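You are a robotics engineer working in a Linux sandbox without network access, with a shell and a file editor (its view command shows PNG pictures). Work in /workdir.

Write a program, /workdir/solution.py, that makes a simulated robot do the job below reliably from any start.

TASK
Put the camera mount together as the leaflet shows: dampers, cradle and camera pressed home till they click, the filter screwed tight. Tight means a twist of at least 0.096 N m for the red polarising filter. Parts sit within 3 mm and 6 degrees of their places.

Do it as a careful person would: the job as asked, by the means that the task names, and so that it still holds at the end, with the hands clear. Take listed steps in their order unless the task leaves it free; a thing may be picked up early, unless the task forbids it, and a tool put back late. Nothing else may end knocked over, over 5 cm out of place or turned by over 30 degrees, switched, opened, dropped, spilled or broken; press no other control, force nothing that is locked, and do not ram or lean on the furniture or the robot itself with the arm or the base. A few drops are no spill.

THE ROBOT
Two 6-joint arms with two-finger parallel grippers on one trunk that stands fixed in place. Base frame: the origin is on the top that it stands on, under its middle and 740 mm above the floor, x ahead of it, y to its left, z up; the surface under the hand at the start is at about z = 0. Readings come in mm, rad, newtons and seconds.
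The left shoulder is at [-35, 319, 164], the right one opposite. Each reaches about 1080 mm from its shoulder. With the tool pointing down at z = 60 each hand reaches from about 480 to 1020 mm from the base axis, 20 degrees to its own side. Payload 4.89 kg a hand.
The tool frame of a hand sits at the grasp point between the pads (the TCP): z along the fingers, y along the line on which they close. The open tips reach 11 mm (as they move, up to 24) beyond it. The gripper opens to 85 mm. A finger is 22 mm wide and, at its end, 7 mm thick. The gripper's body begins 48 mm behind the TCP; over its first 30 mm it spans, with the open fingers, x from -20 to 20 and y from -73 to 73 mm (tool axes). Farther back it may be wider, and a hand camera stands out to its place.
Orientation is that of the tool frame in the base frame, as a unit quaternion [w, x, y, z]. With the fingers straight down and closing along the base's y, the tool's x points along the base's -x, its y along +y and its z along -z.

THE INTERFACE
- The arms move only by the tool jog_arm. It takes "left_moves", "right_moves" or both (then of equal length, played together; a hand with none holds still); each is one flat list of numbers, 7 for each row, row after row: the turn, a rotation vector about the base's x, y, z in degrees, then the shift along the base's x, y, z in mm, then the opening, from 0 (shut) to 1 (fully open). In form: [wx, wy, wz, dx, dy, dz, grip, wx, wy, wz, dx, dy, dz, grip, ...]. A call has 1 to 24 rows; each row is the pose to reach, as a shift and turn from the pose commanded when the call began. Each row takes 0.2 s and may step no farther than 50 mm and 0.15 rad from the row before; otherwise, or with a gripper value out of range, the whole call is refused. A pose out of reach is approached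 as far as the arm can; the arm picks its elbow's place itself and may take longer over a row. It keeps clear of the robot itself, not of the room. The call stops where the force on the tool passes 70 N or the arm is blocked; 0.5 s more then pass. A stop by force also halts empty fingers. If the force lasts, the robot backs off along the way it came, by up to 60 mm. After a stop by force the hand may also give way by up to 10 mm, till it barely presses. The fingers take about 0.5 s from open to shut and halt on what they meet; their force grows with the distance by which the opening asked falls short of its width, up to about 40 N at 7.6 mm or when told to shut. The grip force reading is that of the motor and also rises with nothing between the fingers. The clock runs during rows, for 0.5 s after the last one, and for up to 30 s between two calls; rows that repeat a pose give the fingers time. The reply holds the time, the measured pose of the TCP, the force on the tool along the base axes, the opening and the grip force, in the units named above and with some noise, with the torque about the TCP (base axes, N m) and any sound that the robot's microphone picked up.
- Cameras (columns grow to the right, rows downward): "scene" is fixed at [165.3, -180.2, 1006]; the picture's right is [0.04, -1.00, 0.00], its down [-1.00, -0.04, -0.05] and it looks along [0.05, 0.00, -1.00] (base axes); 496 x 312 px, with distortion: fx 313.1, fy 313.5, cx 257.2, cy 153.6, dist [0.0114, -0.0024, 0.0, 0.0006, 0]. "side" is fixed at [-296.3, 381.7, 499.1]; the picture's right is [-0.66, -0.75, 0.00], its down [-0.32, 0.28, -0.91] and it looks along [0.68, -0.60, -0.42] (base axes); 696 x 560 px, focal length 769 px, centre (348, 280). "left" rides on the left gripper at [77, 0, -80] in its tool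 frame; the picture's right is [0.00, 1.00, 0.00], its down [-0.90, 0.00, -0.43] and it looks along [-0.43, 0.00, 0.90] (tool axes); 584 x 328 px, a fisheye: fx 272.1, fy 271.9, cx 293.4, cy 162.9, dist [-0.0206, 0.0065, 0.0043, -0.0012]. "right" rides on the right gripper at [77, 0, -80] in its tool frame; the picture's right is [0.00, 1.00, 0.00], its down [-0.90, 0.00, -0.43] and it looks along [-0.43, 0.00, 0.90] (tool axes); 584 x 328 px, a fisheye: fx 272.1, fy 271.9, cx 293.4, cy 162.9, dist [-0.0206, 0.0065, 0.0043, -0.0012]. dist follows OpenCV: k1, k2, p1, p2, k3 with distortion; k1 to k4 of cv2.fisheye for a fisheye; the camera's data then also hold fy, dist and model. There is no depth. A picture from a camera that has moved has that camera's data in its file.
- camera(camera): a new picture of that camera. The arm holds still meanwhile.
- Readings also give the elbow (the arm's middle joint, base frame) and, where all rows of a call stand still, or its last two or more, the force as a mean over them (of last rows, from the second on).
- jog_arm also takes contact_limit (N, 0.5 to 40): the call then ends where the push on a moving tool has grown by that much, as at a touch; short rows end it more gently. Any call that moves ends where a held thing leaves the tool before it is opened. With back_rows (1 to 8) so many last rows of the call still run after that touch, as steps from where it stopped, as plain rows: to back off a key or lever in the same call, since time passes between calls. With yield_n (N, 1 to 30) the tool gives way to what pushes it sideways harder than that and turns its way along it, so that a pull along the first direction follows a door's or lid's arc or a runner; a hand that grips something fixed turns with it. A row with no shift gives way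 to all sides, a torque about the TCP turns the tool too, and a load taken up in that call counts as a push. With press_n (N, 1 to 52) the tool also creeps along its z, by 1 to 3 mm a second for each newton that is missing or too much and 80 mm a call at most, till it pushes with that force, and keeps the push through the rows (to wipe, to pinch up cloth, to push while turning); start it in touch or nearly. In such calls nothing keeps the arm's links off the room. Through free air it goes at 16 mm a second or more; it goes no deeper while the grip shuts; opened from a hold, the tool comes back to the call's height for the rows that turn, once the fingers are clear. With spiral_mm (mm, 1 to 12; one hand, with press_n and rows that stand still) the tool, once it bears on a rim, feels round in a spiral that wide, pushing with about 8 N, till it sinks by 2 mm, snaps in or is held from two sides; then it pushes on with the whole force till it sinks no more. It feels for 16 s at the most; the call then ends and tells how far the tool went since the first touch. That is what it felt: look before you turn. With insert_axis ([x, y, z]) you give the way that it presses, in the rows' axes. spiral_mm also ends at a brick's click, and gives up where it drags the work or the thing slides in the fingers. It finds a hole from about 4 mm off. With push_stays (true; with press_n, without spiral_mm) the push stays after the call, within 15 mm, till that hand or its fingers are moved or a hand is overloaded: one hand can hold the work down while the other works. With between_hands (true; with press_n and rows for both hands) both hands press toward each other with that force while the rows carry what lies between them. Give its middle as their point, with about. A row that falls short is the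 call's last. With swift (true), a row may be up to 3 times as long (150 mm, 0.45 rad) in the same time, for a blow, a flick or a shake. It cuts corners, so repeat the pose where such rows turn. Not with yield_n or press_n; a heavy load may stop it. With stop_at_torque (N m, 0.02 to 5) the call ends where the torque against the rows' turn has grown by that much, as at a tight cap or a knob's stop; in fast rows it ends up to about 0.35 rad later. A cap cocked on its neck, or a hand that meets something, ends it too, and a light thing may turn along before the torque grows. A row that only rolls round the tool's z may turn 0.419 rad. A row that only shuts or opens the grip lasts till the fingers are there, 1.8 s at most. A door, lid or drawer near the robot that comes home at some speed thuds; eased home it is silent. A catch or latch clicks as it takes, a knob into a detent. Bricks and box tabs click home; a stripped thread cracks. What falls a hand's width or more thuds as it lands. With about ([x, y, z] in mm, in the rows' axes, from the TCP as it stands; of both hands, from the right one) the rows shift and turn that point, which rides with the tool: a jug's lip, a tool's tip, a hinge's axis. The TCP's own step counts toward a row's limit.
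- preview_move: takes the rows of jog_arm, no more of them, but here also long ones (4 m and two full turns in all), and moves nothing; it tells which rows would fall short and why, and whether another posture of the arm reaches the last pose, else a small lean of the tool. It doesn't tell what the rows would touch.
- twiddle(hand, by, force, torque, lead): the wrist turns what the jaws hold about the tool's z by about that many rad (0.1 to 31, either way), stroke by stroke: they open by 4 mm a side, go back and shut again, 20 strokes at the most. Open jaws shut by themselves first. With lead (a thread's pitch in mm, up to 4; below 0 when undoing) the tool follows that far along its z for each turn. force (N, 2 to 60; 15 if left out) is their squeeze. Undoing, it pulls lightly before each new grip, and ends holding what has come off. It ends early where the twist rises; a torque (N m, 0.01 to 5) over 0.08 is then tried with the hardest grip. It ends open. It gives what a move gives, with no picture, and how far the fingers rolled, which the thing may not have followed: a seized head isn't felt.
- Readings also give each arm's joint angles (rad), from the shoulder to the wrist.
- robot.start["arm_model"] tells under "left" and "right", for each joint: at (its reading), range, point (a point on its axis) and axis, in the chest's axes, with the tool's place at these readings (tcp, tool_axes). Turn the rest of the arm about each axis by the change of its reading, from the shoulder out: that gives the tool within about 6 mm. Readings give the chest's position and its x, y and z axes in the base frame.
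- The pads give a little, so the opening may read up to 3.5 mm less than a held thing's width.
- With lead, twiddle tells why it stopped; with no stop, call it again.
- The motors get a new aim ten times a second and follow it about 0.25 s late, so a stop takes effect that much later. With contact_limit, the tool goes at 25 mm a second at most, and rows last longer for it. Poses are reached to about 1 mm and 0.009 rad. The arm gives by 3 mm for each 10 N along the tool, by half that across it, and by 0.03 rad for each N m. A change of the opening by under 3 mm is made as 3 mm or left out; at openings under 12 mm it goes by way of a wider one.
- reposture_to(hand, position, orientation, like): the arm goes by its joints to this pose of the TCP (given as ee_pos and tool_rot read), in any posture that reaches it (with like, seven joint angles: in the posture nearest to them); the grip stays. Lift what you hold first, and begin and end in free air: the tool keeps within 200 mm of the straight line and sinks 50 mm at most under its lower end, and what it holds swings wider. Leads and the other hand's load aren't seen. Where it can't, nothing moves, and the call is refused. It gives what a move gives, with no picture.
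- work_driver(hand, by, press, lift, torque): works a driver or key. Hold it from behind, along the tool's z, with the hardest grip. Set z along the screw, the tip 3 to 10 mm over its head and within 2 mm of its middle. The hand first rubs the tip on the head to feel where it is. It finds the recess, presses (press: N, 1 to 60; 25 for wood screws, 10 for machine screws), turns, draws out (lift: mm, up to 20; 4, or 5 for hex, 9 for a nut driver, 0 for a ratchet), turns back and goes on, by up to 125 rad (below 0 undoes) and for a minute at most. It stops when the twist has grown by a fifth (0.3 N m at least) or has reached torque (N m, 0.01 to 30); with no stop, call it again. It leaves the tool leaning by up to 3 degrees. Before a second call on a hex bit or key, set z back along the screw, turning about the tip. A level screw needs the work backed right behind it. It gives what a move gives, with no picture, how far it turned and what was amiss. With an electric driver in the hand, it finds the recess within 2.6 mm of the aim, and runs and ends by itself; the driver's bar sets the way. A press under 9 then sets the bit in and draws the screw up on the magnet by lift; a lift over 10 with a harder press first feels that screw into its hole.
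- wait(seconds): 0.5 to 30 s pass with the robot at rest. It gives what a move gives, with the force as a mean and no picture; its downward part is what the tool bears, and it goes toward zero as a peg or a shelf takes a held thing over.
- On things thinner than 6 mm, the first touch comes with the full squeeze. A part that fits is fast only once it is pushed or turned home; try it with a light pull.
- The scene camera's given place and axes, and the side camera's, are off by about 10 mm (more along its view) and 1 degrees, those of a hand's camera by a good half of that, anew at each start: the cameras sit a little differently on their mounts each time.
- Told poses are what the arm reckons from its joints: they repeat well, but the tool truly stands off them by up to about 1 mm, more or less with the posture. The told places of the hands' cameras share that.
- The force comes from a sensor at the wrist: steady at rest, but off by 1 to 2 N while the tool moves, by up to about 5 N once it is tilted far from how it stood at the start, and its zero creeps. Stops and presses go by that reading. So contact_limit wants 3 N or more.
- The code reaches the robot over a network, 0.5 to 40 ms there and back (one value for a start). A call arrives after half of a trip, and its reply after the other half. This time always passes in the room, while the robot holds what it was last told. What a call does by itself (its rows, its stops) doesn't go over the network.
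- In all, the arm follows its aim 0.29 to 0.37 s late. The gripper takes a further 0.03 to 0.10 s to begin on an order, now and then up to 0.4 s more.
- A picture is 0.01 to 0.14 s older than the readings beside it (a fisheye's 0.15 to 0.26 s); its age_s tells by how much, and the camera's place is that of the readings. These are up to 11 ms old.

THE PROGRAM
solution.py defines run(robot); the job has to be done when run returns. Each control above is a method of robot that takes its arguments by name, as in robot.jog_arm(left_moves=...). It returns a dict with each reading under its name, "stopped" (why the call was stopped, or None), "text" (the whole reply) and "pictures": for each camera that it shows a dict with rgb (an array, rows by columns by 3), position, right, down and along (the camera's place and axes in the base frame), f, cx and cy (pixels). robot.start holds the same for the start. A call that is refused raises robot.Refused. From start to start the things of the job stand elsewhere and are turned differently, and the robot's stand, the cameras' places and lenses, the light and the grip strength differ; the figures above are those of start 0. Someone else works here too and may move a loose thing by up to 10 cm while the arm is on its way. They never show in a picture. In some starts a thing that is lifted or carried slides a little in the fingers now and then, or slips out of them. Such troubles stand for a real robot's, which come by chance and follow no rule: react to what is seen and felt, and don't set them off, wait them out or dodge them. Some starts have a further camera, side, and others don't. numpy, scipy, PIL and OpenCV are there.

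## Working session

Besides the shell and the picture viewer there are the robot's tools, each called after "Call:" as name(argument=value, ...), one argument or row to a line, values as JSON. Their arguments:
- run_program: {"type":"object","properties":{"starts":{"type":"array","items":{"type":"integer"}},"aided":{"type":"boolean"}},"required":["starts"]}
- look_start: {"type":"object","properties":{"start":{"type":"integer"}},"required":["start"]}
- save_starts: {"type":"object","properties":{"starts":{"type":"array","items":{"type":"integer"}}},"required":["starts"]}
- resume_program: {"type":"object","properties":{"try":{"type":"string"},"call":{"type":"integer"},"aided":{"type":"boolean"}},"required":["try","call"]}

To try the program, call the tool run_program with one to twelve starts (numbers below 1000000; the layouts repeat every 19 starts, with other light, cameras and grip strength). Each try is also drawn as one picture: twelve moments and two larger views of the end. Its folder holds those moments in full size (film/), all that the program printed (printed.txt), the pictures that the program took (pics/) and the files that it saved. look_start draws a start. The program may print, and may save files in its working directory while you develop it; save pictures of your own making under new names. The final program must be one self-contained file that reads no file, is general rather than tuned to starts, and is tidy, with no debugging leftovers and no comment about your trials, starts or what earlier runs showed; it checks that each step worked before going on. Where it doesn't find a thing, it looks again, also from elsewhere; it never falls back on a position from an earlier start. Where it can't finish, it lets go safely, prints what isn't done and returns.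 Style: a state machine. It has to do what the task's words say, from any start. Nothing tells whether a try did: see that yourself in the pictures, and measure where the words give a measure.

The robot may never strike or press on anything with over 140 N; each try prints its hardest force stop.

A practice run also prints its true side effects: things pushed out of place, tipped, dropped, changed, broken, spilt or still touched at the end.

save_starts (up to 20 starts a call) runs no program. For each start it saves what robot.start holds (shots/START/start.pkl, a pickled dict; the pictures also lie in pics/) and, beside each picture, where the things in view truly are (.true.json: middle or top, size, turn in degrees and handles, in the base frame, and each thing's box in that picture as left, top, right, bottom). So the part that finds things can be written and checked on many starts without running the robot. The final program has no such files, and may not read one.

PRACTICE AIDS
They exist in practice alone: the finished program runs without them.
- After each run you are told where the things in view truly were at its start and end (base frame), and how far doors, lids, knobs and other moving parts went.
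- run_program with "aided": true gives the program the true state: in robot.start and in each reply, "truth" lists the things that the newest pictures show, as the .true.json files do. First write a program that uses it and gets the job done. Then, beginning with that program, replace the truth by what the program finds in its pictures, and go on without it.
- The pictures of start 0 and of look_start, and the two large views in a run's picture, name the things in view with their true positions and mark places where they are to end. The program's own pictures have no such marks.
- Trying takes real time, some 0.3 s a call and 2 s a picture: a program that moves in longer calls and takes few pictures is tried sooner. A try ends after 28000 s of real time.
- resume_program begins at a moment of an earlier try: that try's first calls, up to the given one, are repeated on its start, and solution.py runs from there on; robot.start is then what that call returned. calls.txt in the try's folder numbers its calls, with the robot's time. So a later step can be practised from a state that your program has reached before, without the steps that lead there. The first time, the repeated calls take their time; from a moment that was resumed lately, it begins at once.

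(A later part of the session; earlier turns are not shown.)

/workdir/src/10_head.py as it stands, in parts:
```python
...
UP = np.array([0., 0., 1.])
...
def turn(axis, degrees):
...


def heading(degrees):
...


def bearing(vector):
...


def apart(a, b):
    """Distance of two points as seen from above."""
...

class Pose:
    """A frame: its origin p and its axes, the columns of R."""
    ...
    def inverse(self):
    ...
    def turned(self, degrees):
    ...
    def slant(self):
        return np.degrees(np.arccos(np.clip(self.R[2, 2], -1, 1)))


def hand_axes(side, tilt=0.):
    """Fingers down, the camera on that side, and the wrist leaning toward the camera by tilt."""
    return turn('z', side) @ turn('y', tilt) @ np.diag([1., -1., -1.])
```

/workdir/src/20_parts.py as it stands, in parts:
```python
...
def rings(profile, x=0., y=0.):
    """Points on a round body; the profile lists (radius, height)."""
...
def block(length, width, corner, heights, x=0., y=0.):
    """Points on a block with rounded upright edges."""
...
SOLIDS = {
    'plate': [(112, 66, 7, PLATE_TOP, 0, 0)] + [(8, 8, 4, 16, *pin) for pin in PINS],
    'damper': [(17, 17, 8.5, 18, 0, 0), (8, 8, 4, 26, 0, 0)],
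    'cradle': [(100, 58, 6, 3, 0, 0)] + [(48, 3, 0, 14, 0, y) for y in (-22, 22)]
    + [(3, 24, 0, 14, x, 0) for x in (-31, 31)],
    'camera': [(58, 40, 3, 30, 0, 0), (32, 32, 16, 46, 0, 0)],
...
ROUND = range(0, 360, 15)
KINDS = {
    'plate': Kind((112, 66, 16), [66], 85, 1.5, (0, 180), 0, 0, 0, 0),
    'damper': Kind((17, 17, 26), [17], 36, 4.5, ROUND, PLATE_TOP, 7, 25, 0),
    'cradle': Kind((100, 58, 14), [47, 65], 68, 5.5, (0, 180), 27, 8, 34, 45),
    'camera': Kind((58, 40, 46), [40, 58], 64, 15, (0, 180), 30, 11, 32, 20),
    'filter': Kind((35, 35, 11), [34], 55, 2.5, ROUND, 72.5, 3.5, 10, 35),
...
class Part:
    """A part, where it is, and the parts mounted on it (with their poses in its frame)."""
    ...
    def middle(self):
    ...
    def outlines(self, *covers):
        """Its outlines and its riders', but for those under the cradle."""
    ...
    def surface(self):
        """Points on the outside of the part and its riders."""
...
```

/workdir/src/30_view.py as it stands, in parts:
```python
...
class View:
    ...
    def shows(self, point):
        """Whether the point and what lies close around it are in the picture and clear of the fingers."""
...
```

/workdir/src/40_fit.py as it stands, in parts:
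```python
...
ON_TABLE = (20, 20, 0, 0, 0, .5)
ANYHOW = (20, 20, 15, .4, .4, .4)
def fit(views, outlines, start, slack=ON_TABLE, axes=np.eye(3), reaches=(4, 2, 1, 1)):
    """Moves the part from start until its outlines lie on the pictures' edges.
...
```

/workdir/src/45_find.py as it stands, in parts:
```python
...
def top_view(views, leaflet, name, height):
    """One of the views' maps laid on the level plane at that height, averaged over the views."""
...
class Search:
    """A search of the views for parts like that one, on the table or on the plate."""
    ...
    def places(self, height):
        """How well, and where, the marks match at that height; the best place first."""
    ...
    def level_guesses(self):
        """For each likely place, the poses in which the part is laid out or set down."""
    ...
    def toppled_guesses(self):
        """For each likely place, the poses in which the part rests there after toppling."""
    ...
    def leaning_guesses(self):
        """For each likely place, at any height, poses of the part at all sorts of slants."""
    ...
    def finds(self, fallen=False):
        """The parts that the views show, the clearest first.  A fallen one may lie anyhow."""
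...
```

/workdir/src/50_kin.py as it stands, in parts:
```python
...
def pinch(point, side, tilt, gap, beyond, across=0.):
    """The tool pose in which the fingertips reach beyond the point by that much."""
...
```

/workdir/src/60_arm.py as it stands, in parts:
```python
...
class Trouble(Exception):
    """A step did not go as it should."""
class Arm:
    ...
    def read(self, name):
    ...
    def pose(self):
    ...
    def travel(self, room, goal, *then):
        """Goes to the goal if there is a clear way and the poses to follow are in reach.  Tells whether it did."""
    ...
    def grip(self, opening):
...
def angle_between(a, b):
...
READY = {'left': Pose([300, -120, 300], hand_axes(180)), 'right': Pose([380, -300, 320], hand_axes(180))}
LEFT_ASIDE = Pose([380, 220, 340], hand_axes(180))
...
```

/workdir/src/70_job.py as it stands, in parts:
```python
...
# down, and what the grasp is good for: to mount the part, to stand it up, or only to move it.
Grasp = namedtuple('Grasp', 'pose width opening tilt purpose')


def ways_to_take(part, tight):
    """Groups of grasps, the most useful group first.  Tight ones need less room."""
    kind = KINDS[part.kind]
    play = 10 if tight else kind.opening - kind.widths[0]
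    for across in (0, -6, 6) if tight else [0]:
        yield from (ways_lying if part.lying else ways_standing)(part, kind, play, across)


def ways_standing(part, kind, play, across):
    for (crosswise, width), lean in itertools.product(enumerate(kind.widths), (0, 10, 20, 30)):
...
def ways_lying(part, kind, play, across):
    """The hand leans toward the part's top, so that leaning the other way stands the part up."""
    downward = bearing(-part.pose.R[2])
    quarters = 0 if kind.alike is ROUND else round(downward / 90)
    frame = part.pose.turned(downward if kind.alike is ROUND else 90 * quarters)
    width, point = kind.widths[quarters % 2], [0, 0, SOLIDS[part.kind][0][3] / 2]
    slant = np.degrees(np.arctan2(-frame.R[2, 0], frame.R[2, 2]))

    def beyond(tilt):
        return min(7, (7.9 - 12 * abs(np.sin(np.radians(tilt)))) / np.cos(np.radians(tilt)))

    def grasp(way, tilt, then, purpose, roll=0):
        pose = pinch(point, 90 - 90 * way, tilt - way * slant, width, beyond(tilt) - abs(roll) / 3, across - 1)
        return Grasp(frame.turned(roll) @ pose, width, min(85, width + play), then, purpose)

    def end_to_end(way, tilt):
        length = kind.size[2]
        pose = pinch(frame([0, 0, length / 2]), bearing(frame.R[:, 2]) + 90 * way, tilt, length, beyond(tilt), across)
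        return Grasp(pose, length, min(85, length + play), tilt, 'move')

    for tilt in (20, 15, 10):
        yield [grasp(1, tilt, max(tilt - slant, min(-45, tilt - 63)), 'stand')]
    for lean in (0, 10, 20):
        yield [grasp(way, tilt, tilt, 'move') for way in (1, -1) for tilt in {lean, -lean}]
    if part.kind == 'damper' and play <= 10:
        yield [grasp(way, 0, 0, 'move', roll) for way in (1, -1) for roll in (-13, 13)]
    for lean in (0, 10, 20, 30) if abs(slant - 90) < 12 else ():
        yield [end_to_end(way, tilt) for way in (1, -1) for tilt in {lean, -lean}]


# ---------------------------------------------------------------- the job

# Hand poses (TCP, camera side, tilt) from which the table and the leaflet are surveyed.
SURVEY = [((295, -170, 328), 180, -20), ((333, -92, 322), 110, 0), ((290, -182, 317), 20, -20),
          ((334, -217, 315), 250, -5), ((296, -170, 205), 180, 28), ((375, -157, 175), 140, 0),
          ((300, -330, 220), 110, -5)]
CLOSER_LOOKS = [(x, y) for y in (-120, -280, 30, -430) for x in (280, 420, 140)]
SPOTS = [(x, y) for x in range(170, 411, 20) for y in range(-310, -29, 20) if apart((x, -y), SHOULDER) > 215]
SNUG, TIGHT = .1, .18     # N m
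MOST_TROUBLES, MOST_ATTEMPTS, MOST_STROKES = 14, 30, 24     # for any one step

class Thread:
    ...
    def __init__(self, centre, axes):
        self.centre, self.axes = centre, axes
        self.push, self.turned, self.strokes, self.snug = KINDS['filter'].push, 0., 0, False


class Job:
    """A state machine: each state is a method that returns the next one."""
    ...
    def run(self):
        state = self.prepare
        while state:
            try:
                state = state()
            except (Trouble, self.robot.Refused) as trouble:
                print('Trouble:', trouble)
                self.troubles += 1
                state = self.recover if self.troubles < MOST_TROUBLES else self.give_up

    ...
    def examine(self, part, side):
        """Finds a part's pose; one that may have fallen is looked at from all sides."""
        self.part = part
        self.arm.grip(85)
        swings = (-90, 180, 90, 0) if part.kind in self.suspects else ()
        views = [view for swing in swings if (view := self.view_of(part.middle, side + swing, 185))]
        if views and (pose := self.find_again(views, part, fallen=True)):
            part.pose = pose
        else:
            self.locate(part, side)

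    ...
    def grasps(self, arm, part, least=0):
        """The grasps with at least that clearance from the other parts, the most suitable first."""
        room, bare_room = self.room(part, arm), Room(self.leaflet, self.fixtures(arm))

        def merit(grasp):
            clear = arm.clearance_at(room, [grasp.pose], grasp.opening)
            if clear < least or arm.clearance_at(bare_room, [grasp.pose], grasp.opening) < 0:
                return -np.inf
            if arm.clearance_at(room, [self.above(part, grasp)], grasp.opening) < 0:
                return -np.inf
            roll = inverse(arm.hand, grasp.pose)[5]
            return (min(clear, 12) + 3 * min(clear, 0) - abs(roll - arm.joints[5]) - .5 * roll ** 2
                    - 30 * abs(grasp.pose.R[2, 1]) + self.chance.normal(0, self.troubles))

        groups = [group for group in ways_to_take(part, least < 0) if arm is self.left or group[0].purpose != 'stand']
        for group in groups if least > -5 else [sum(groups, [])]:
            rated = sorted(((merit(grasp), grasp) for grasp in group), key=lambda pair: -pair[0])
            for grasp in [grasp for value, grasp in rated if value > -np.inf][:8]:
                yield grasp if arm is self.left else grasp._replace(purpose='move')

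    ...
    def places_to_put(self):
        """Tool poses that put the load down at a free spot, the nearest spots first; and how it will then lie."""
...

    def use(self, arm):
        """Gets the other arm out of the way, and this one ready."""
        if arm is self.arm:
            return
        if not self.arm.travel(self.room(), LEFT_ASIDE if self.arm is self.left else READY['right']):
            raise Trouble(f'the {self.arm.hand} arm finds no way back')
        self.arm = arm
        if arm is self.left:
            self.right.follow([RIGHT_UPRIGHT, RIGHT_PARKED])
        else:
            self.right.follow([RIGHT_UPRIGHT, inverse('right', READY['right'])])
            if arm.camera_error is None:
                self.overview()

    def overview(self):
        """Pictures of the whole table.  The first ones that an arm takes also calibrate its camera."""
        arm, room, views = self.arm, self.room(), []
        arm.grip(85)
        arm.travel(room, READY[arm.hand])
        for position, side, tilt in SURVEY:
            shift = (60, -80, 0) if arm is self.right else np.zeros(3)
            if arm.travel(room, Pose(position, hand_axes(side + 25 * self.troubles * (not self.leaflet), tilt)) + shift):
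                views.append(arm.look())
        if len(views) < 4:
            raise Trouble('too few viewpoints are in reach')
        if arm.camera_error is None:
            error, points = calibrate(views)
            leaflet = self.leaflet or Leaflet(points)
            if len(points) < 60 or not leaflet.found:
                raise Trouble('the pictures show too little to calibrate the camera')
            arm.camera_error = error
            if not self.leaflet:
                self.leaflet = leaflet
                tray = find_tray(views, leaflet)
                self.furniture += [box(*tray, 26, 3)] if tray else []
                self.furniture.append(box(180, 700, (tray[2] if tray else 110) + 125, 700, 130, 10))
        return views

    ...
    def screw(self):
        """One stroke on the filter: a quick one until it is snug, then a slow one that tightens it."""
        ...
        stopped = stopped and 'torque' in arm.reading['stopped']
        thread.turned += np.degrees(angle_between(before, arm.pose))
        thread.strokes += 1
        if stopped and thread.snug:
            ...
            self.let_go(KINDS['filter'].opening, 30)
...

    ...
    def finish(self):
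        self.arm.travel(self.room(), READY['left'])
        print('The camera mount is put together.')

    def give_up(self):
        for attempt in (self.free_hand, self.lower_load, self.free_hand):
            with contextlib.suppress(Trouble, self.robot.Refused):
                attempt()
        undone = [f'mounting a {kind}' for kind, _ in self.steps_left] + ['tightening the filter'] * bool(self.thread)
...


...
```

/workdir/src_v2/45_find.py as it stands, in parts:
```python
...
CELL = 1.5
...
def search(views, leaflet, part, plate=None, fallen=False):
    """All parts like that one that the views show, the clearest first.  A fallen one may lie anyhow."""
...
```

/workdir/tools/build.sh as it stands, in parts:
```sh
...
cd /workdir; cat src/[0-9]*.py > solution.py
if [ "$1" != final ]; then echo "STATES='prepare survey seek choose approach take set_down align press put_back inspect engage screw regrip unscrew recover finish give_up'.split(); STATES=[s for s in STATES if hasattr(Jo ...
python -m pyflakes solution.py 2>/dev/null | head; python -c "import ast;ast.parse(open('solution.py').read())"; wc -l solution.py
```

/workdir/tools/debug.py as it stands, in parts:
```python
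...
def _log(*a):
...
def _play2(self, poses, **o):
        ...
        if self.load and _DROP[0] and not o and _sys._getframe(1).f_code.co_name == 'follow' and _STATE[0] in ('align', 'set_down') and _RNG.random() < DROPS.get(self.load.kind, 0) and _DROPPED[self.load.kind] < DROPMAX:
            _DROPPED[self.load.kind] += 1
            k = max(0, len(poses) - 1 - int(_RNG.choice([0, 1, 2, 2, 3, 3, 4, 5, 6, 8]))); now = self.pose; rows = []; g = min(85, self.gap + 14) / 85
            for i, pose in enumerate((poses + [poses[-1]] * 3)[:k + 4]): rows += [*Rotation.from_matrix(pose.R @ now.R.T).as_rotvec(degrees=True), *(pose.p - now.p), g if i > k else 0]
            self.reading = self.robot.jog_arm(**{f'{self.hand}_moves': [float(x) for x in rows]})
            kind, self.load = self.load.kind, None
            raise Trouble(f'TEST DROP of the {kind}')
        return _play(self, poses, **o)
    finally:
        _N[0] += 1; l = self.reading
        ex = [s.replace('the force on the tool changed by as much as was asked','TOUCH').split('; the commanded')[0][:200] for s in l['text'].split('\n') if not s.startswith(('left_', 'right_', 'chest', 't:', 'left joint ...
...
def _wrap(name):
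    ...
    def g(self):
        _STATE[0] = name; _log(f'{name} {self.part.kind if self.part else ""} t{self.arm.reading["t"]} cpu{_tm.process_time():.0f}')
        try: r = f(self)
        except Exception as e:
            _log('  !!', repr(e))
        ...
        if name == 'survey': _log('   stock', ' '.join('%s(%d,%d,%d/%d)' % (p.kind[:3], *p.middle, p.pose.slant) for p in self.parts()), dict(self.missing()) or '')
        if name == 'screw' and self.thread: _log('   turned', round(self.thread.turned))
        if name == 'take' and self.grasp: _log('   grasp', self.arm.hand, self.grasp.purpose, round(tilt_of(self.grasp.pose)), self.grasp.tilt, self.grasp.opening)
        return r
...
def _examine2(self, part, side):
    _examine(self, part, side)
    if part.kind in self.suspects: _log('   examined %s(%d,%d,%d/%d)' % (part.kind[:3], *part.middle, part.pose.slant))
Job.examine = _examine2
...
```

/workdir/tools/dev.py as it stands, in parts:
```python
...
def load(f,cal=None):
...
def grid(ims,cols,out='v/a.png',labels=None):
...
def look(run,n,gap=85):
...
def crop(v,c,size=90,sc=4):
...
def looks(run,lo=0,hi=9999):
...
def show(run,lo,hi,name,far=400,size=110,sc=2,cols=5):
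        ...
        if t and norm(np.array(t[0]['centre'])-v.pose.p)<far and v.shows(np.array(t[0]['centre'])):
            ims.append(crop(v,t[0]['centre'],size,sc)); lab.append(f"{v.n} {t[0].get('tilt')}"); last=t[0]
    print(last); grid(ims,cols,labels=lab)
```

```bash
cd /workdir && cat > /tmp/e.py <<'E'
import sys; sys.path.insert(0,'tools'); from sub import sub
sub('''    for across in (0, -6, 6) if tight else [0]:
        yield from (ways_lying if part.lying else ways_standing)(part, kind, play, across)
''','''    for across in (0, -6, 6) if tight else [0]:
        if part.pose.slant > UPSIDE_DOWN:
            yield from ways_upside_down(part, kind, play, across)
        yield from (ways_lying if part.lying else ways_standing)(part, kind, play, across)
''','''Grasp = namedtuple('Grasp', 'pose width opening tilt purpose')
''','''Grasp = namedtuple('Grasp', 'pose width opening tilt purpose')
UPSIDE_DOWN = 112
''','''    slant = np.degrees(np.arctan2(-frame.R[2, 0], frame.R[2, 2]))

    def beyond(tilt):
        return min(7, (7.9 - 12 * abs(np.sin(np.radians(tilt)))) / np.cos(np.radians(tilt)))
''','''    slant, height = frame.pitch, frame(point)[2] - part.surface()[:, 2].min()

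    def beyond(tilt):
        return min(7, (height - .5 - 12 * abs(np.sin(np.radians(tilt)))) / np.cos(np.radians(tilt)))
''','''    for tilt in (20, 15, 10):
        yield [grasp(1''','''    for tilt in (20, 15, 10) if slant <= UPSIDE_DOWN else ():
        yield [grasp(1''','''        yield [end_to_end(way, tilt) for way in (1, -1) for tilt in {lean, -lean}]
''','''        yield [end_to_end(way, tilt) for way in (1, -1) for tilt in {lean, -lean}]


def ways_upside_down(part, kind, play, across):
    """Grasps that turn the part onto its side, from where it can be stood up."""
    point = np.array([0, 0, SOLIDS[part.kind][0][3] / 2])
    frames = [(part.pose.turned(yaw), kind.widths[yaw // 90 % len(kind.widths)])
              for yaw in (ROUND if kind.alike is ROUND else range(0, 360, 90))]
    for tilt in (30, 20, 10):
        yield [Grasp(frame @ pinch(point, 0, tilt - frame.pitch, width, point[2] / 3, across + 4),
                     width, min(85, width + play), max(tilt + 90 - frame.pitch, -62), 'stand')
               for frame, width in frames if abs(frame.R[2, 1]) < .2 and frame.pitch < 185]
''','''        return np.degrees(np.arccos(np.clip(self.R[2, 2], -1, 1)))
''','''        return np.degrees(np.arccos(np.clip(self.R[2, 2], -1, 1)))

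    @property
    def pitch(self):
        """How far it is tipped over toward its x, from 0 to 360."""
        return np.degrees(np.arctan2(-self.R[2, 0], self.R[2, 2])) % 360
''','''        groups = [group for group in ways_to_take(part, least < 0) if arm is self.left or group[0].purpose != 'stand']
''','''        groups = [[grasp for grasp in group if arm is self.left or grasp.purpose != 'stand']
                  for group in ways_to_take(part, least < 0)]
''','''        swings = (-90, 180, 90, 0) if part.kind in self.suspects else ()
''','''        swings = (-90, 180, 90, 0) if part.kind in self.suspects or part.lying and part.kind != 'damper' else ()
''','''        if not self.arm.travel(self.room(), LEFT_ASIDE if self.arm is self.left else READY['right']):
''','''        if not self.withdraw(LEFT_ASIDE if self.arm is self.left else READY['right']):
''','''        arm.travel(room, READY[arm.hand])
''','''        self.withdraw(READY[arm.hand])
''','''        self.arm.travel(self.room(), READY['left'])
''','''        self.withdraw(READY['left'])
''','''    def use(self, arm):
''','''    def withdraw(self, goal):
        """Brings the hand to a resting pose, in several hops if it is in a corner.  Tells whether it got there."""
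        arm, room = self.arm, self.room()
        for _ in range(6):
            if arm.travel(room, goal):
                return True
            hops = (70 * heading(bearing(goal.p - arm.pose.p) + swing) + 30 * UP for swing in (0, 45, -45, 90, -90))
            if not any(arm.travel(room, arm.pose + hop) for hop in hops):
                break
        return False

    def use(self, arm):
''','''            except (Trouble, self.robot.Refused) as trouble:
''','''            except Exception as trouble:     # whatever it is, the hands must end up empty and clear
''','''            with contextlib.suppress(Trouble, self.robot.Refused):
''','''            with contextlib.suppress(Exception):
''','''        self.push, self.turned, self.strokes, self.snug = KINDS['filter'].push, 0., 0, False
''','''        self.push, self.strokes, self.snug = KINDS['filter'].push, 0, False
''','''        thread.turned += np.degrees(angle_between(before, arm.pose))
''','')
s=open('tools/debug.py').read()
s=s.replace('''        try: r = f(self)
''','''        _before = self.arm.pose
        try: r = f(self)
''').replace('''        if name == 'screw' and self.thread: _log('   turned', round(self.thread.turned))
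''','''        if name == 'screw' and self.thread: self.thread.turned = getattr(self.thread, 'turned', 0) + np.degrees(angle_between(_before, self.arm.pose)); _log('   turned', round(self.thread.turned))
''').replace('''            _DROPPED[self.load.kind] += 1
''','''            _DROPPED[self.load.kind] += 1
            if TOPPLE and self.load.kind in ('camera', 'filter'):
                j = _JOB[0]; _DROP[0] = False; t = float(_RNG.choice(TOPPLE))
                for _ in range(200):
                    goal = Pose([*SPOTS[_RNG.integers(len(SPOTS))], 65], hand_axes(_RNG.uniform(0, 360), t))
                    if apart(goal.p, j.mount.pose.p) > 90 and self.travel(j.room(), goal): break
                _DROP[0] = True; kind, self.load = self.load.kind, None; self.grip(85)
                raise Trouble(f'TEST TOPPLE {t} of the {kind}')
''').replace("if part.kind in self.suspects: _log","if part.kind in self.suspects or part.lying and part.kind != 'damper': _log")
open('tools/debug.py','w').write(s)
s=open('tools/build.sh').read().replace('SEED=${SEED:-0}"','SEED=${SEED:-0}; TOPPLE=[${TOPPLE}]"')
open('tools/build.sh','w').write(s)
E
python /tmp/e.py; cat > /tmp/a.py <<'E'
exec(open('tools/dev.py').read())
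class R: start={}; Refused=Trouble
v=look('032_start22',492); j=Job(R); j.leaflet=v.leaflet; j.mount=v.mount; j.left.reading={'left_joint angles':[.9,.4,0,1.6,2,1.57,0]}
for kind,spin,sl in (('camera',0,137),('camera',0,180),('camera',0,90),('camera',90,90),('filter',0,180),('filter',0,90)):
  for yaw in (0,100,200,300):
    A=turn('z',yaw)@turn('y',sl)@turn('z',spin); p=Part(kind,Pose([330,-300,0],A)); p.pose=p.pose+-p.surface()[:,2].min()*UP; j.loose=[p]
    g=next(j.grasps(j.left,p),None); t0=time.process_time()
    j.grasp=g; j.loose=[]; j.left.load=Part(kind,g.pose.inverse()@p.pose); q=inverse('left',g.pose)
    j.left.reading.update(left_ee_pos=g.pose.p,left_tool_rot=np.roll(Rotation.from_matrix(g.pose.R).as_quat(),1))
    put=next(j.places_to_put(),None)
    print(kind,spin,sl,yaw,g.purpose,g.width,round(g.pose.pitch),round(g.tilt),put and (put[0].p.round(),round((put[0]@j.left.load.pose).slant),round(put[1].slant)),round(time.process_time()-t0,1)); j.left.load=None
E
python /tmp/a.py
```

```text
camera 0 137 0 stand 40 150 -17 (array([ 338., -310.,   43.]), 90, 90) 0.0
camera 0 137 100 stand 40 150 -17 (array([ 332., -302.,   43.]), 90, 90) 0.0
camera 0 137 200 stand 40 150 -17 (array([ 321., -306.,   43.]), 90, 90) 0.0
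camera 0 137 300 move 40 180 0 (array([ 327., -308.,   46.]), 137, 137) 0.0
camera 0 180 0 stand 58 150 -60 (array([ 342., -298.,   23.]), 90, 90) 0.0
camera 0 180 100 stand 40 150 -60 (array([ 341., -294.,   33.]), 90, 90) 0.0
camera 0 180 200 stand 58 150 -60 (array([ 337., -294.,   23.]), 90, 90) 0.0
camera 0 180 300 stand 40 150 -60 (array([ 347., -300.,   33.]), 90, 90) 0.0
camera 0 90 0 stand 40 160 -45 (array([ 339., -310.,   37.]), 25, 0) 0.0
camera 0 90 100 stand 40 160 -45 (array([ 341., -288.,   37.]), 25, 0) 0.0
camera 0 90 200 stand 40 160 -45 (array([ 321., -306.,   37.]), 25, 0) 0.0
camera 0 90 300 move 40 180 0 (array([ 326., -308.,   43.]), 90, 90) 0.0
camera 90 90 0 stand 58 160 -45 (array([ 341., -310.,   31.]), 25, 0) 0.0
camera 90 90 100 stand 58 160 -45 (array([ 338., -293.,   31.]), 25, 0) 0.0
camera 90 90 200 stand 58 160 -45 (array([ 318., -307.,   31.]), 25, 0) 0.0
camera 90 90 300 move 58 180 0 (array([ 326., -308.,   31.]), 90, 90) 0.0
filter 0 180 0 stand 34 150 -60 (array([ 339., -294.,   24.]), 90, 90) 0.0
filter 0 180 100 stand 34 150 -60 (array([ 341., -295.,   24.]), 90, 90) 0.0
filter 0 180 200 stand 34 150 -60 (array([ 342., -296.,   24.]), 90, 90) 0.0
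filter 0 180 300 stand 34 150 -60 (array([ 339., -294.,   24.]), 90, 90) 0.0
filter 0 90 0 stand 34 160 -45 (array([ 322., -305.,   24.]), 25, 0) 0.0
filter 0 90 100 stand 34 160 -45 (array([ 339., -293.,   24.]), 25, 0) 0.0
filter 0 90 200 stand 34 160 -45 (array([ 339., -307.,   24.]), 25, 0) 0.0
filter 0 90 300 move 34 180 0 (array([ 330., -310.,   33.]), 90, 90) 0.0
```

```bash
cd /workdir && DROPS="{'camera':1,'filter':1}" DROPMAX=1 SEED=1 TOPPLE="-70,-80,-88" tools/build.sh
```

```text
1619 solution.py
```

Call:
run_program(
  starts=[25,26,27,28],
  aided=true,
)

```text
start 25: the program ran to its end; ended at 2255 s after 1435 calls; force stops 0; side effects: none; picture: runs/033_start25/film.png
truly, at the start (base frame, mm): mount plate middle [255.0, -205.0, 8.0], turned -46.0 degrees; blue rubber damper middle [364.0, -269.0, 8.0], turned 80.0 degrees; blue rubber damper middle [267.0, -41.0, 8.0], turned -116.0 degrees; blue rubber damper middle [173.0, -47.0, 8.0], turned 155.0 degrees; blue rubber damper middle [298.0, -100.0, 8.0], turned 103.0 degrees; orange camera cradle middle [75.0, -214.0, 7.0], turned -133.0 degrees; white survey camera middle [275.0, -436.0, 23.0], turned 24.0 degrees; red polarising filter middle [282.0, -336.0, 6.0], turned 128.0 degrees; camera mount leaflet middle [526.0, -220.0, 133.0], turned -90.0 degrees; scrap tray middle [268.0, 150.0, 12.0], turned 0.0 degrees
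truly, at the end (base frame, mm): mount plate middle [256.0, -208.0, 8.0], turned -40.0 degrees; blue rubber damper middle [238.0, -166.0, 22.0], turned 179.0 degrees; blue rubber damper middle [301.0, -218.0, 22.0], turned -56.0 degrees; blue rubber damper middle [274.0, -251.0, 22.0], turned -88.0 degrees; blue rubber damper middle [211.0, -198.0, 22.0], turned 157.0 degrees; orange camera cradle middle [256.0, -208.0, 34.0], turned -40.0 degrees; white survey camera middle [256.0, -208.0, 53.0], turned -39.0 degrees; red polarising filter middle [256.0, -208.0, 78.0], turned 39.0 degrees; camera mount leaflet middle [526.0, -220.0, 133.0], turned -90.0 degrees; scrap tray middle [268.0, 150.0, 12.0], turned 0.0 degrees
Trouble: TEST TOPPLE -70.0 of the camera
Trouble: the camera is not to be seen where it was
Trouble: the camera is nowhere to be seen
Trouble: the camera is nowhere to be seen
Trouble: the camera is not to be seen where it was
Trouble: the camera is nowhere to be seen
Trouble: the camera is nowhere to be seen
Trouble: the camera is nowhere to be seen
Trouble: TEST TOPPLE -88.0 of the filter
The camera mount is put together.

start 26: the program ran to its end; ended at 2588 s after 1687 calls; force stops 0; side effects: none; picture: runs/033_start26/film.png
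truly, at the start (base frame, mm): mount plate middle [181.0, -79.0, 8.0], turned -59.0 degrees; blue rubber damper middle [418.0, -251.0, 8.0], turned 138.0 degrees; blue rubber damper middle [270.0, -256.0, 8.0], turned -155.0 degrees; blue rubber damper middle [353.0, -364.0, 8.0], turned -173.0 degrees; blue rubber damper middle [452.0, -199.0, 8.0], turned -153.0 degrees; orange camera cradle middle [401.0, -2.0, 7.0], turned 60.0 degrees; white survey camera middle [344.0, -272.0, 23.0], turned -118.0 degrees; red polarising filter middle [328.0, -110.0, 6.0], turned 60.0 degrees; camera mount leaflet middle [632.0, -170.0, 133.0], turned -90.0 degrees; scrap tray middle [368.0, 150.0, 12.0], turned 0.0 degrees
truly, at the end (base frame, mm): mount plate middle [183.0, -81.0, 8.0], turned -60.0 degrees; blue rubber damper middle [186.0, -127.0, 22.0], turned 27.0 degrees; blue rubber damper middle [144.0, -57.0, 22.0], turned 82.0 degrees; blue rubber damper middle [222.0, -106.0, 22.0], turned -177.0 degrees; blue rubber damper middle [181.0, -35.0, 22.0], turned 33.0 degrees; orange camera cradle middle [183.0, -81.0, 34.0], turned 121.0 degrees; white survey camera middle [288.0, -99.0, 26.0], turned 120.0 degrees; red polarising filter middle [331.0, -112.0, 6.0], turned 60.0 degrees; scrap tray middle [368.0, 150.0, 12.0], turned 0.0 degrees
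Trouble: TEST TOPPLE -80.0 of the camera
Trouble: the camera is nowhere to be seen
Trouble: the camera is nowhere to be seen
Trouble: the camera is nowhere to be seen
Trouble: the camera is nowhere to be seen
Trouble: the camera is nowhere to be seen
Trouble: the camera is nowhere to be seen
Trouble: the camera is nowhere to be seen
Trouble: the camera is nowhere to be seen
Trouble: the camera is nowhere to be seen
Trouble: the camera is not to be seen where it was
Trouble: the camera is nowhere to be seen
Trouble: the camera is not to be seen where it was
Trouble: the camera is nowhere to be seen
Not done: mounting a camera, mounting a filter

start 27: the program ran to its end; ended at 857 s after 591 calls; force stops 0; side effects: none; picture: runs/033_start27/film.png
truly, at the start (base frame, mm): mount plate middle [173.0, -101.0, 8.0], turned 62.0 degrees; blue rubber damper middle [424.0, -182.0, 8.0], turned 55.0 degrees; blue rubber damper middle [369.0, -78.0, 8.0], turned -94.0 degrees; blue rubber damper middle [399.0, -307.0, 8.0], turned -138.0 degrees; blue rubber damper middle [215.0, 39.0, 8.0], turned -49.0 degrees; orange camera cradle middle [347.0, 3.0, 7.0], turned 35.0 degrees; white survey camera middle [160.0, -244.0, 23.0], turned 29.0 degrees; red polarising filter middle [379.0, -415.0, 6.0], turned 51.0 degrees; camera mount leaflet middle [617.0, -144.0, 133.0], turned -87.0 degrees; scrap tray middle [368.0, 150.0, 12.0], turned 0.0 degrees
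truly, at the end (base frame, mm): mount plate middle [173.0, -106.0, 8.0], turned 62.0 degrees; blue rubber damper middle [173.0, -152.0, 22.0], turned -38.0 degrees; blue rubber damper middle [211.0, -80.0, 22.0], turned 9.0 degrees; blue rubber damper middle [136.0, -133.0, 22.0], turned 150.0 degrees; blue rubber damper middle [174.0, -60.0, 22.0], turned 104.0 degrees; orange camera cradle middle [173.0, -106.0, 34.0], turned 62.0 degrees; white survey camera middle [173.0, -106.0, 53.0], turned 62.0 degrees; red polarising filter middle [173.0, -106.0, 78.0], turned 24.0 degrees; camera mount leaflet middle [617.0, -144.0, 133.0], turned -87.0 degrees; scrap tray middle [368.0, 150.0, 12.0], turned 0.0 degrees
Trouble: TEST TOPPLE -88.0 of the camera
Trouble: the filter slipped out of the fingers
The camera mount is put together.

start 28: the program ran to its end; ended at 978 s after 629 calls; force stops 0; side effects: none; picture: runs/033_start28/film.png
truly, at the start (base frame, mm): mount plate middle [351.0, -2.0, 8.0], turned -95.0 degrees; blue rubber damper middle [285.0, -243.0, 8.0], turned 180.0 degrees; blue rubber damper middle [335.0, -104.0, 8.0], turned 108.0 degrees; blue rubber damper middle [229.0, -219.0, 8.0], turned -114.0 degrees; blue rubber damper middle [256.0, -155.0, 8.0], turned 135.0 degrees; orange camera cradle middle [190.0, -51.0, 7.0], turned -177.0 degrees; white survey camera middle [305.0, -362.0, 23.0], turned 45.0 degrees; red polarising filter middle [202.0, -159.0, 6.0], turned 7.0 degrees; camera mount leaflet middle [532.0, -170.0, 133.0], turned -90.0 degrees; thruster leaflet middle [532.0, 350.0, 133.0], turned -90.0 degrees
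truly, at the end (base frame, mm): mount plate middle [357.0, 0.0, 8.0], turned -83.0 degrees; blue rubber damper middle [382.0, -38.0, 22.0], turned -134.0 degrees; blue rubber damper middle [331.0, 38.0, 22.0], turned -49.0 degrees; blue rubber damper middle [341.0, -43.0, 22.0], turned -123.0 degrees; blue rubber damper middle [373.0, 43.0, 22.0], turned 7.0 degrees; orange camera cradle middle [357.0, 0.0, 34.0], turned -83.0 degrees; white survey camera middle [357.0, 0.0, 53.0], turned 96.0 degrees; red polarising filter middle [357.0, 0.0, 78.0], turned 63.0 degrees; camera mount leaflet middle [532.0, -170.0, 133.0], turned -90.0 degrees; scrap tray middle [268.0, 150.0, 12.0], turned 0.0 degrees
Trouble: the damper is not between the fingers
Trouble: TEST TOPPLE -88.0 of the camera
Trouble: TEST TOPPLE -80.0 of the filter
The camera mount is put together.
```

```bash
cd /workdir && for s in 25 26 27 28; do echo == $s; awk '/TEST/{f=1} f' runs/033_start$s/log.txt | grep 'grasp\|!!\|stock\|examined' | cut -c1-110 | head -24; done; cat > /tmp/a.py <<'E'
exec(open('tools/dev.py').read())
ims=[];lab=[]
for run in ('033_start25','033_start26'):
    L=open(f'runs/{run}/log.txt').read(); import re
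    n=int(re.search(r'#(\d+) look',L[L.index('TEST TOPPLE'):])[1]); k=0
    for v in looks(run,n,n+30):
        t=[t for t in v.truth or [] if t['name'].endswith('camera')]
        if t and v.shows(np.array(t[0]['centre'])) and k<5: ims.append(crop(v,t[0]['centre'],75,3)); lab.append(f"{v.n} {t[0].get('tilt')}"); k+=1; last=t[0]
    print(run,n,last)
grid(ims,5,labels=lab)
E
python /tmp/a.py
```

```text
== 25
  !! Trouble('TEST TOPPLE -70.0 of the camera')
   stock pla(254,-205,6/0) fil(281,-336,4/0) {'camera': 1}
  !! Trouble('the camera is not to be seen where it was')
   stock pla(254,-205,6/0) fil(281,-336,4/0) {'camera': 1}
  !! Trouble('the camera is nowhere to be seen')
   stock pla(254,-205,6/0) fil(281,-336,4/0) {'camera': 1}
   examined pla(254,-205,6/0)
  !! Trouble('the camera is nowhere to be seen')
   stock pla(254,-205,6/0) fil(281,-336,4/0) {'camera': 1}
   examined pla(254,-205,7/0)
  !! Trouble('the camera is not to be seen where it was')
   stock pla(254,-206,6/0) fil(281,-336,4/0) {'camera': 1}
  !! Trouble('the camera is nowhere to be seen')
   stock pla(254,-205,6/0) fil(281,-336,4/0) {'camera': 1}
   examined pla(254,-205,6/0)
  !! Trouble('the camera is nowhere to be seen')
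   stock pla(254,-205,6/0) fil(281,-336,4/0) {'camera': 1}
   examined pla(254,-205,7/0)
  !! Trouble('the camera is nowhere to be seen')
   stock pla(254,-205,6/0) fil(281,-336,4/0) {'camera': 1}
   examined pla(254,-205,6/0)
   examined cam(278,-67,28/137)
   grasp left stand 30 -17.0 64
   examined cam(269,-70,28/89)
== 26
  !! Trouble('TEST TOPPLE -80.0 of the camera')
   stock pla(183,-80,6/0) fil(331,-111,4/0) {'camera': 1}
  !! Trouble('the camera is nowhere to be seen')
   stock pla(183,-80,6/0) fil(331,-111,4/0) {'camera': 1}
   examined pla(183,-80,6/0)
  !! Trouble('the camera is nowhere to be seen')
   stock pla(183,-80,6/0) fil(331,-111,4/0) {'camera': 1}
   examined pla(183,-80,6/0)
  !! Trouble('the camera is nowhere to be seen')
   stock pla(183,-80,6/0) fil(331,-111,4/0) {'camera': 1}
   examined pla(183,-80,6/0)
  !! Trouble('the camera is nowhere to be seen')
   stock pla(183,-80,6/0) fil(331,-111,4/0) {'camera': 1}
   examined pla(183,-80,6/0)
  !! Trouble('the camera is nowhere to be seen')
   stock pla(183,-80,6/0) fil(331,-111,4/0) {'camera': 1}
   examined pla(183,-80,6/0)
  !! Trouble('the camera is nowhere to be seen')
   stock pla(183,-80,6/0) fil(331,-111,4/0) {'camera': 1}
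   examined pla(183,-80,6/0)
  !! Trouble('the camera is nowhere to be seen')
   stock pla(183,-80,6/0) fil(331,-111,4/0) {'camera': 1}
   examined pla(183,-80,6/0)
  !! Trouble('the camera is nowhere to be seen')
== 27
  !! Trouble('TEST TOPPLE -88.0 of the camera')
   stock pla(171,-104,6/0) fil(378,-416,4/0) cam(325,-31,28/89) 
   examined cam(324,-31,28/89)
   grasp left stand 20 -45 64
   grasp left mount 0 0 64
   grasp left mount 0 0 55
  !! Trouble('the filter slipped out of the fingers')
   stock pla(171,-104,6/0) fil(329,-330,17/89) 
   examined fil(329,-331,17/89)
   grasp left stand 20 -45 55
   grasp left mount 0 0 55
== 28
  !! Trouble('TEST TOPPLE -88.0 of the camera')
   stock pla(353,0,6/0) fil(203,-157,4/0) cam(269,-69,28/89) 
   examined cam(268,-71,28/89)
   grasp left stand 20 -45 64
   grasp left mount 0 0 64
   grasp left mount 0 0 55
  !! Trouble('TEST TOPPLE -80.0 of the filter')
   stock pla(353,0,6/0) fil(338,-76,4/0) 
   examined fil(338,-76,4/0)
   grasp left mount 0 0 55
033_start25 314 {'name': 'white survey camera', 'centre': [277.0, -69.0, 25.0], 'size': [58.0, 40.0, 46.0], 'yaw': -141.0, 'tilt': 137, 'foot_top_z': [-12.0, 62.0]}
033_start26 335 {'name': 'white survey camera', 'centre': [288.0, -99.0, 26.0], 'size': [58.0, 40.0, 46.0], 'yaw': 120.0, 'tilt': 146, 'foot_top_z': [-13.0, 65.0]}
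```

View /workdir/v/a.png

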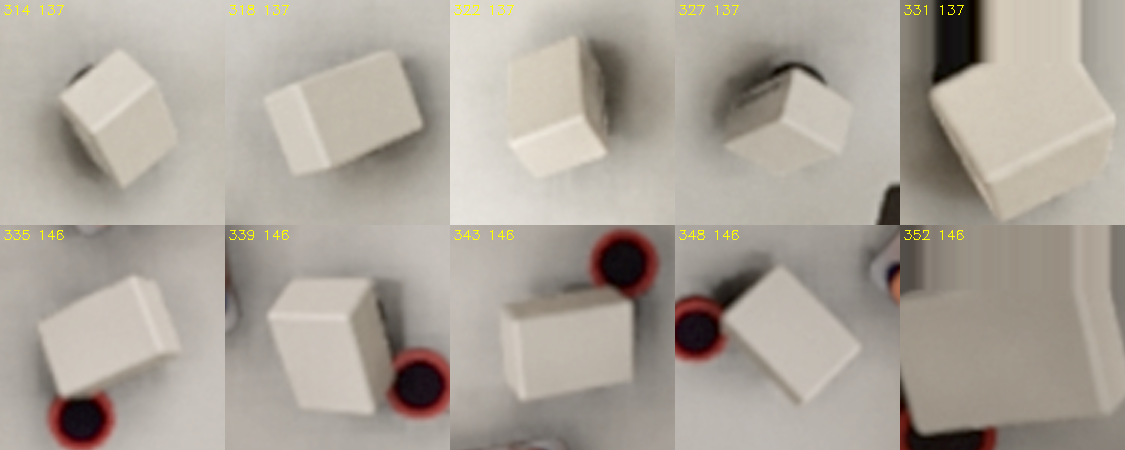

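```bash
cd /workdir && cat > /tmp/a.py <<'E'
exec(open('tools/dev.py').read())
rows=[]
for run,lo,hi,c in (('032_start22',460,490,(312,-340)),('033_start25',314,342,(277,-69)),('033_start26',335,362,(288,-99))):
    vs=[v for v in looks(run,lo,hi) if v.d['state']=='survey']; lf=vs[0].leaflet
    for v in vs:
        h,w=v.rgb.shape[:2]; middle = v.rgb[:h * 3 // 5, w // 4:-w // 4].reshape(-1, 3).astype(np.float32)
        grey = middle[(np.ptp(middle, axis=1) < .3 * middle.max(1)) & (middle.max(1) > 50)]; table=np.median(grey,0)
        r,g,b=cv2.split(cv2.GaussianBlur(v.rgb/table,(0,0),1.5)); warm=(r-b)/(r+b+.3)
        v.mask['cream']=np.clip(warm*20,0,1)*(warm<.12)
        l=cv2.GaussianBlur(v.channel['light'],(0,0),.8); gm=np.hypot(cv2.Sobel(l,cv2.CV_32F,1,0),cv2.Sobel(l,cv2.CV_32F,0,1))/8
        v.mask['edge']=(gm>.09)*v.mask['table']
    ims=[np.uint8(255*np.clip(k*top_view(vs,lf,n,35)[0],0,1)) for n,k in (('cream',1),('edge',2))]
    ims=[cv2.circle(cv2.cvtColor(i,cv2.COLOR_GRAY2BGR),(int(c[0]/CELL),int((c[1]+580)/CELL)),40,(0,255,0)) for i in ims]
    rows.append(np.vstack(ims))
cv2.imwrite('v/a.png',np.hstack(rows))
E
python /tmp/a.py
```

```text
(no output)
```

View /workdir/v/a.png

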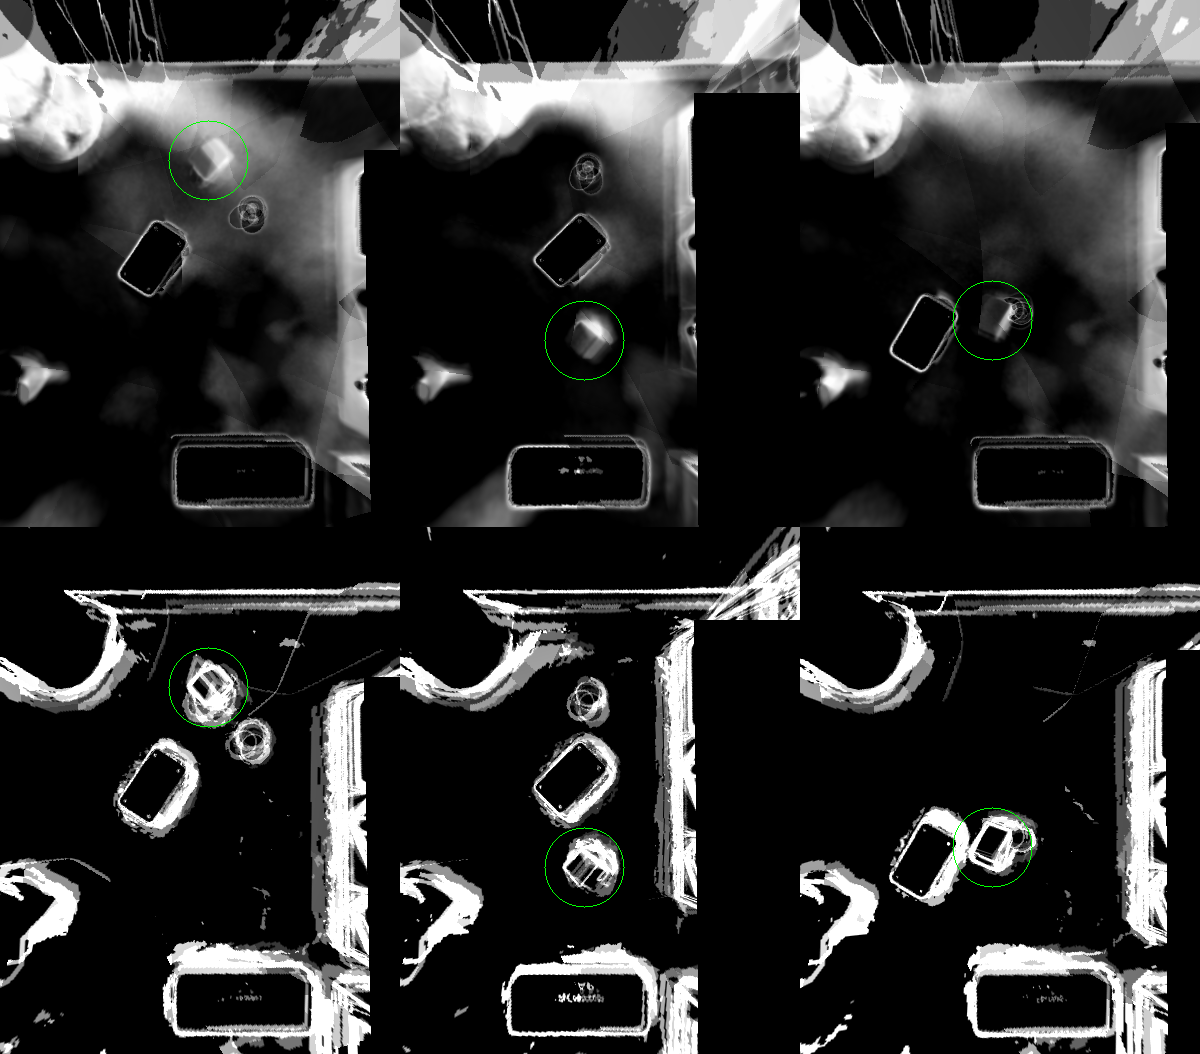

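```bash
cd /workdir && cat > /tmp/e.py <<'E'
import sys; sys.path.insert(0,'tools'); from sub import sub
sub('''# to try.  A find has to reach the score when its outline is fitted, and a colourless part has to be plain at
# the points given.  Rests are the other ways in which it can lie on the table: (spin, slant).
Clue = namedtuple('Clue', 'map height marks headings score plain rests', defaults=[None, ()])
''','''# to try.  A find has to reach the score when its outline is fitted, and a colourless part has to be plain at
# the points given.
Clue = namedtuple('Clue', 'map height marks headings score plain', defaults=[0, None])
''',''' block(52, 35, 3, [4, 26]),
                   [(0, 90), (90, 90), (0, 137), (0, 180)]),
''',''' block(52, 35, 3, [4, 26])),
''',''', [0], .42,
                   rests=[(0, 90)]),
}
''',''', [0], .42),
}
# A toppled camera may hide its lens.  It then shows by its body's edges, resting at one of these (spin, slant).
CAMERA_BODY = Clue('creased', 33, [rings([(32, 0)])], [0])
CAMERA_RESTS = [(0, 90), (90, 90), (0, 137), (0, 180)]
''','''    def places(self, height):
        """How well, and where, the marks match at that height; the best place first."""
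        clue = self.clue
''','''    def places(self, clue, height):
        """How well, and where, the marks match at that height; the best place first."""
''','self.places(self.height)','self.places(self.clue, self.height)',
'''        """For each likely place, the poses in which the part rests there after toppling."""
        rests = []
        for spin, slant in self.clue.rests:
            axes = turn('y', slant) @ turn('z', spin)
            lowest = Part(self.part.kind, Pose([0, 0, 0], axes)).surface()[:, 2].min()
            rests.append(Pose([-self.height * axes[0, 2], 0, -lowest], axes))
        for _, marks in self.places(18) if rests else ():
''','''        """For each likely place, the poses in which the camera rests there after toppling."""
        rests = [Part('camera', Pose([0, 0, 0], turn('y', slant)).turned(spin)) for spin, slant in CAMERA_RESTS]
        rests = [rest.pose + [-rest.middle[0], 0, -rest.surface()[:, 2].min()] for rest in rests]
        for _, marks in self.places(CAMERA_BODY, CAMERA_BODY.height)[:5]:
''','''        matches = sorted((m for height in range(8, 90, 10) for m in self.places(height)), key=lambda m: -m[0])
''','''        matches = sorted((m for height in range(8, 90, 10) for m in self.places(self.clue, height)), key=lambda m: -m[0])
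''','''        guesses = [(starts, ON_TABLE, (5, 3), 1) for starts in self.level_guesses()]
        if fallen:
            guesses += [(starts, ON_TABLE, (10, 6, 3), 1) for starts in self.toppled_guesses()]
            guesses += [(starts, ANYHOW, (5, 3), .9) for starts in self.leaning_guesses()]
''','''        guesses = [(starts, ON_TABLE, (5, 3), 1) for starts in self.level_guesses()]
        if fallen:
            guesses += [(starts, ANYHOW, (5, 3), .9) for starts in self.leaning_guesses()]
        if fallen and self.part.kind == 'camera':
            guesses += [(starts, ANYHOW, (12, 8, 5, 3), .9) for starts in self.toppled_guesses()]
''','''                        'dark': -1.3 * np.maximum(r, g), 'light': 4 * np.log(light + .1)}
''','''                        'dark': -1.3 * np.maximum(r, g), 'light': 4 * np.log(light + .1)}
        steep = gaussian_gradient_magnitude(self.channel['light'], 1) > .08
        self.mask['creased'] = steep & binary_erosion(self.mask['table'], iterations=4)
''','from scipy.ndimage import gaussian_filter1d','from scipy.ndimage import binary_erosion, gaussian_filter1d, gaussian_gradient_magnitude')
E
python /tmp/e.py; cat > /tmp/a.py <<'E'
exec(open('tools/dev.py').read())
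import re
def after(run,what,k=0):
    L=open(f'runs/{run}/log.txt').read(); n=int(re.search(r'#(\d+) look',L[L.index(what):])[1]); return [v for v in looks(run,n,n+34) if v.d['state']=='survey']
for run,what,kind in (('032_start22','TEST DROP of the camera','camera'),('033_start25','TEST','camera'),('033_start26','TEST','camera'),('033_start27','TEST','camera'),('033_start28','TEST','camera'),('033_start27','filter slipped','filter')):
    vs=after(run,what); t0=time.process_time(); t=[t for v in vs for t in v.truth if t['name'].endswith(kind)][0]
    s=Search(vs,vs[0].leaflet,Part(kind))
    if kind=='camera': print([(round(float(a),2),round(apart(p.p,t['centre']))) for a,p in s.places(CAMERA_BODY,33)])
    print(run,t['centre'],t['tilt'],[(f.pose([0,0,KINDS[kind].size[2]/2]).round(),round(f.pose.slant),round(fit(vs,Part(kind).outlines(),f.pose).score,2)) for f in s.finds(True)],round(time.process_time()-t0))
E
python /tmp/a.py
```

```text
[(0.48, 404), (0.48, 312), (0.46, 211), (0.46, 223), (0.46, 29), (0.45, 205), (0.45, 247), (0.43, 308)]
032_start22 [312.0, -340.0, 25.0] 137 [] 23
[(0.46, 317), (0.45, 139), (0.43, 514), (0.42, 332), (0.41, 30), (0.41, 250), (0.41, 197), (0.4, 222)]
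033_start25 [277.0, -69.0, 25.0] 137 [] 21
[(0.49, 227), (0.47, 166), (0.47, 246), (0.47, 224), (0.44, 343), (0.44, 173), (0.43, 222), (0.43, 261)]
033_start26 [288.0, -99.0, 26.0] 146 [] 21
[(0.49, 169), (0.48, 99), (0.47, 106), (0.46, 279), (0.45, 314), (0.45, 191), (0.44, 352), (0.44, 449)]
033_start27 [325.0, -35.0, 29.0] 90 [(array([325., -36.,  29.]), 92, np.float64(0.71))] 22
[(0.46, 216), (0.44, 327), (0.44, 95), (0.43, 189), (0.43, 184), (0.42, 105), (0.39, 245), (0.39, 323)]
033_start28 [268.0, -75.0, 29.0] 90 [(array([270., -74.,  29.]), 92, np.float64(0.68))] 21
033_start27 [332.0, -330.0, 16.0] 90 [] 5
```

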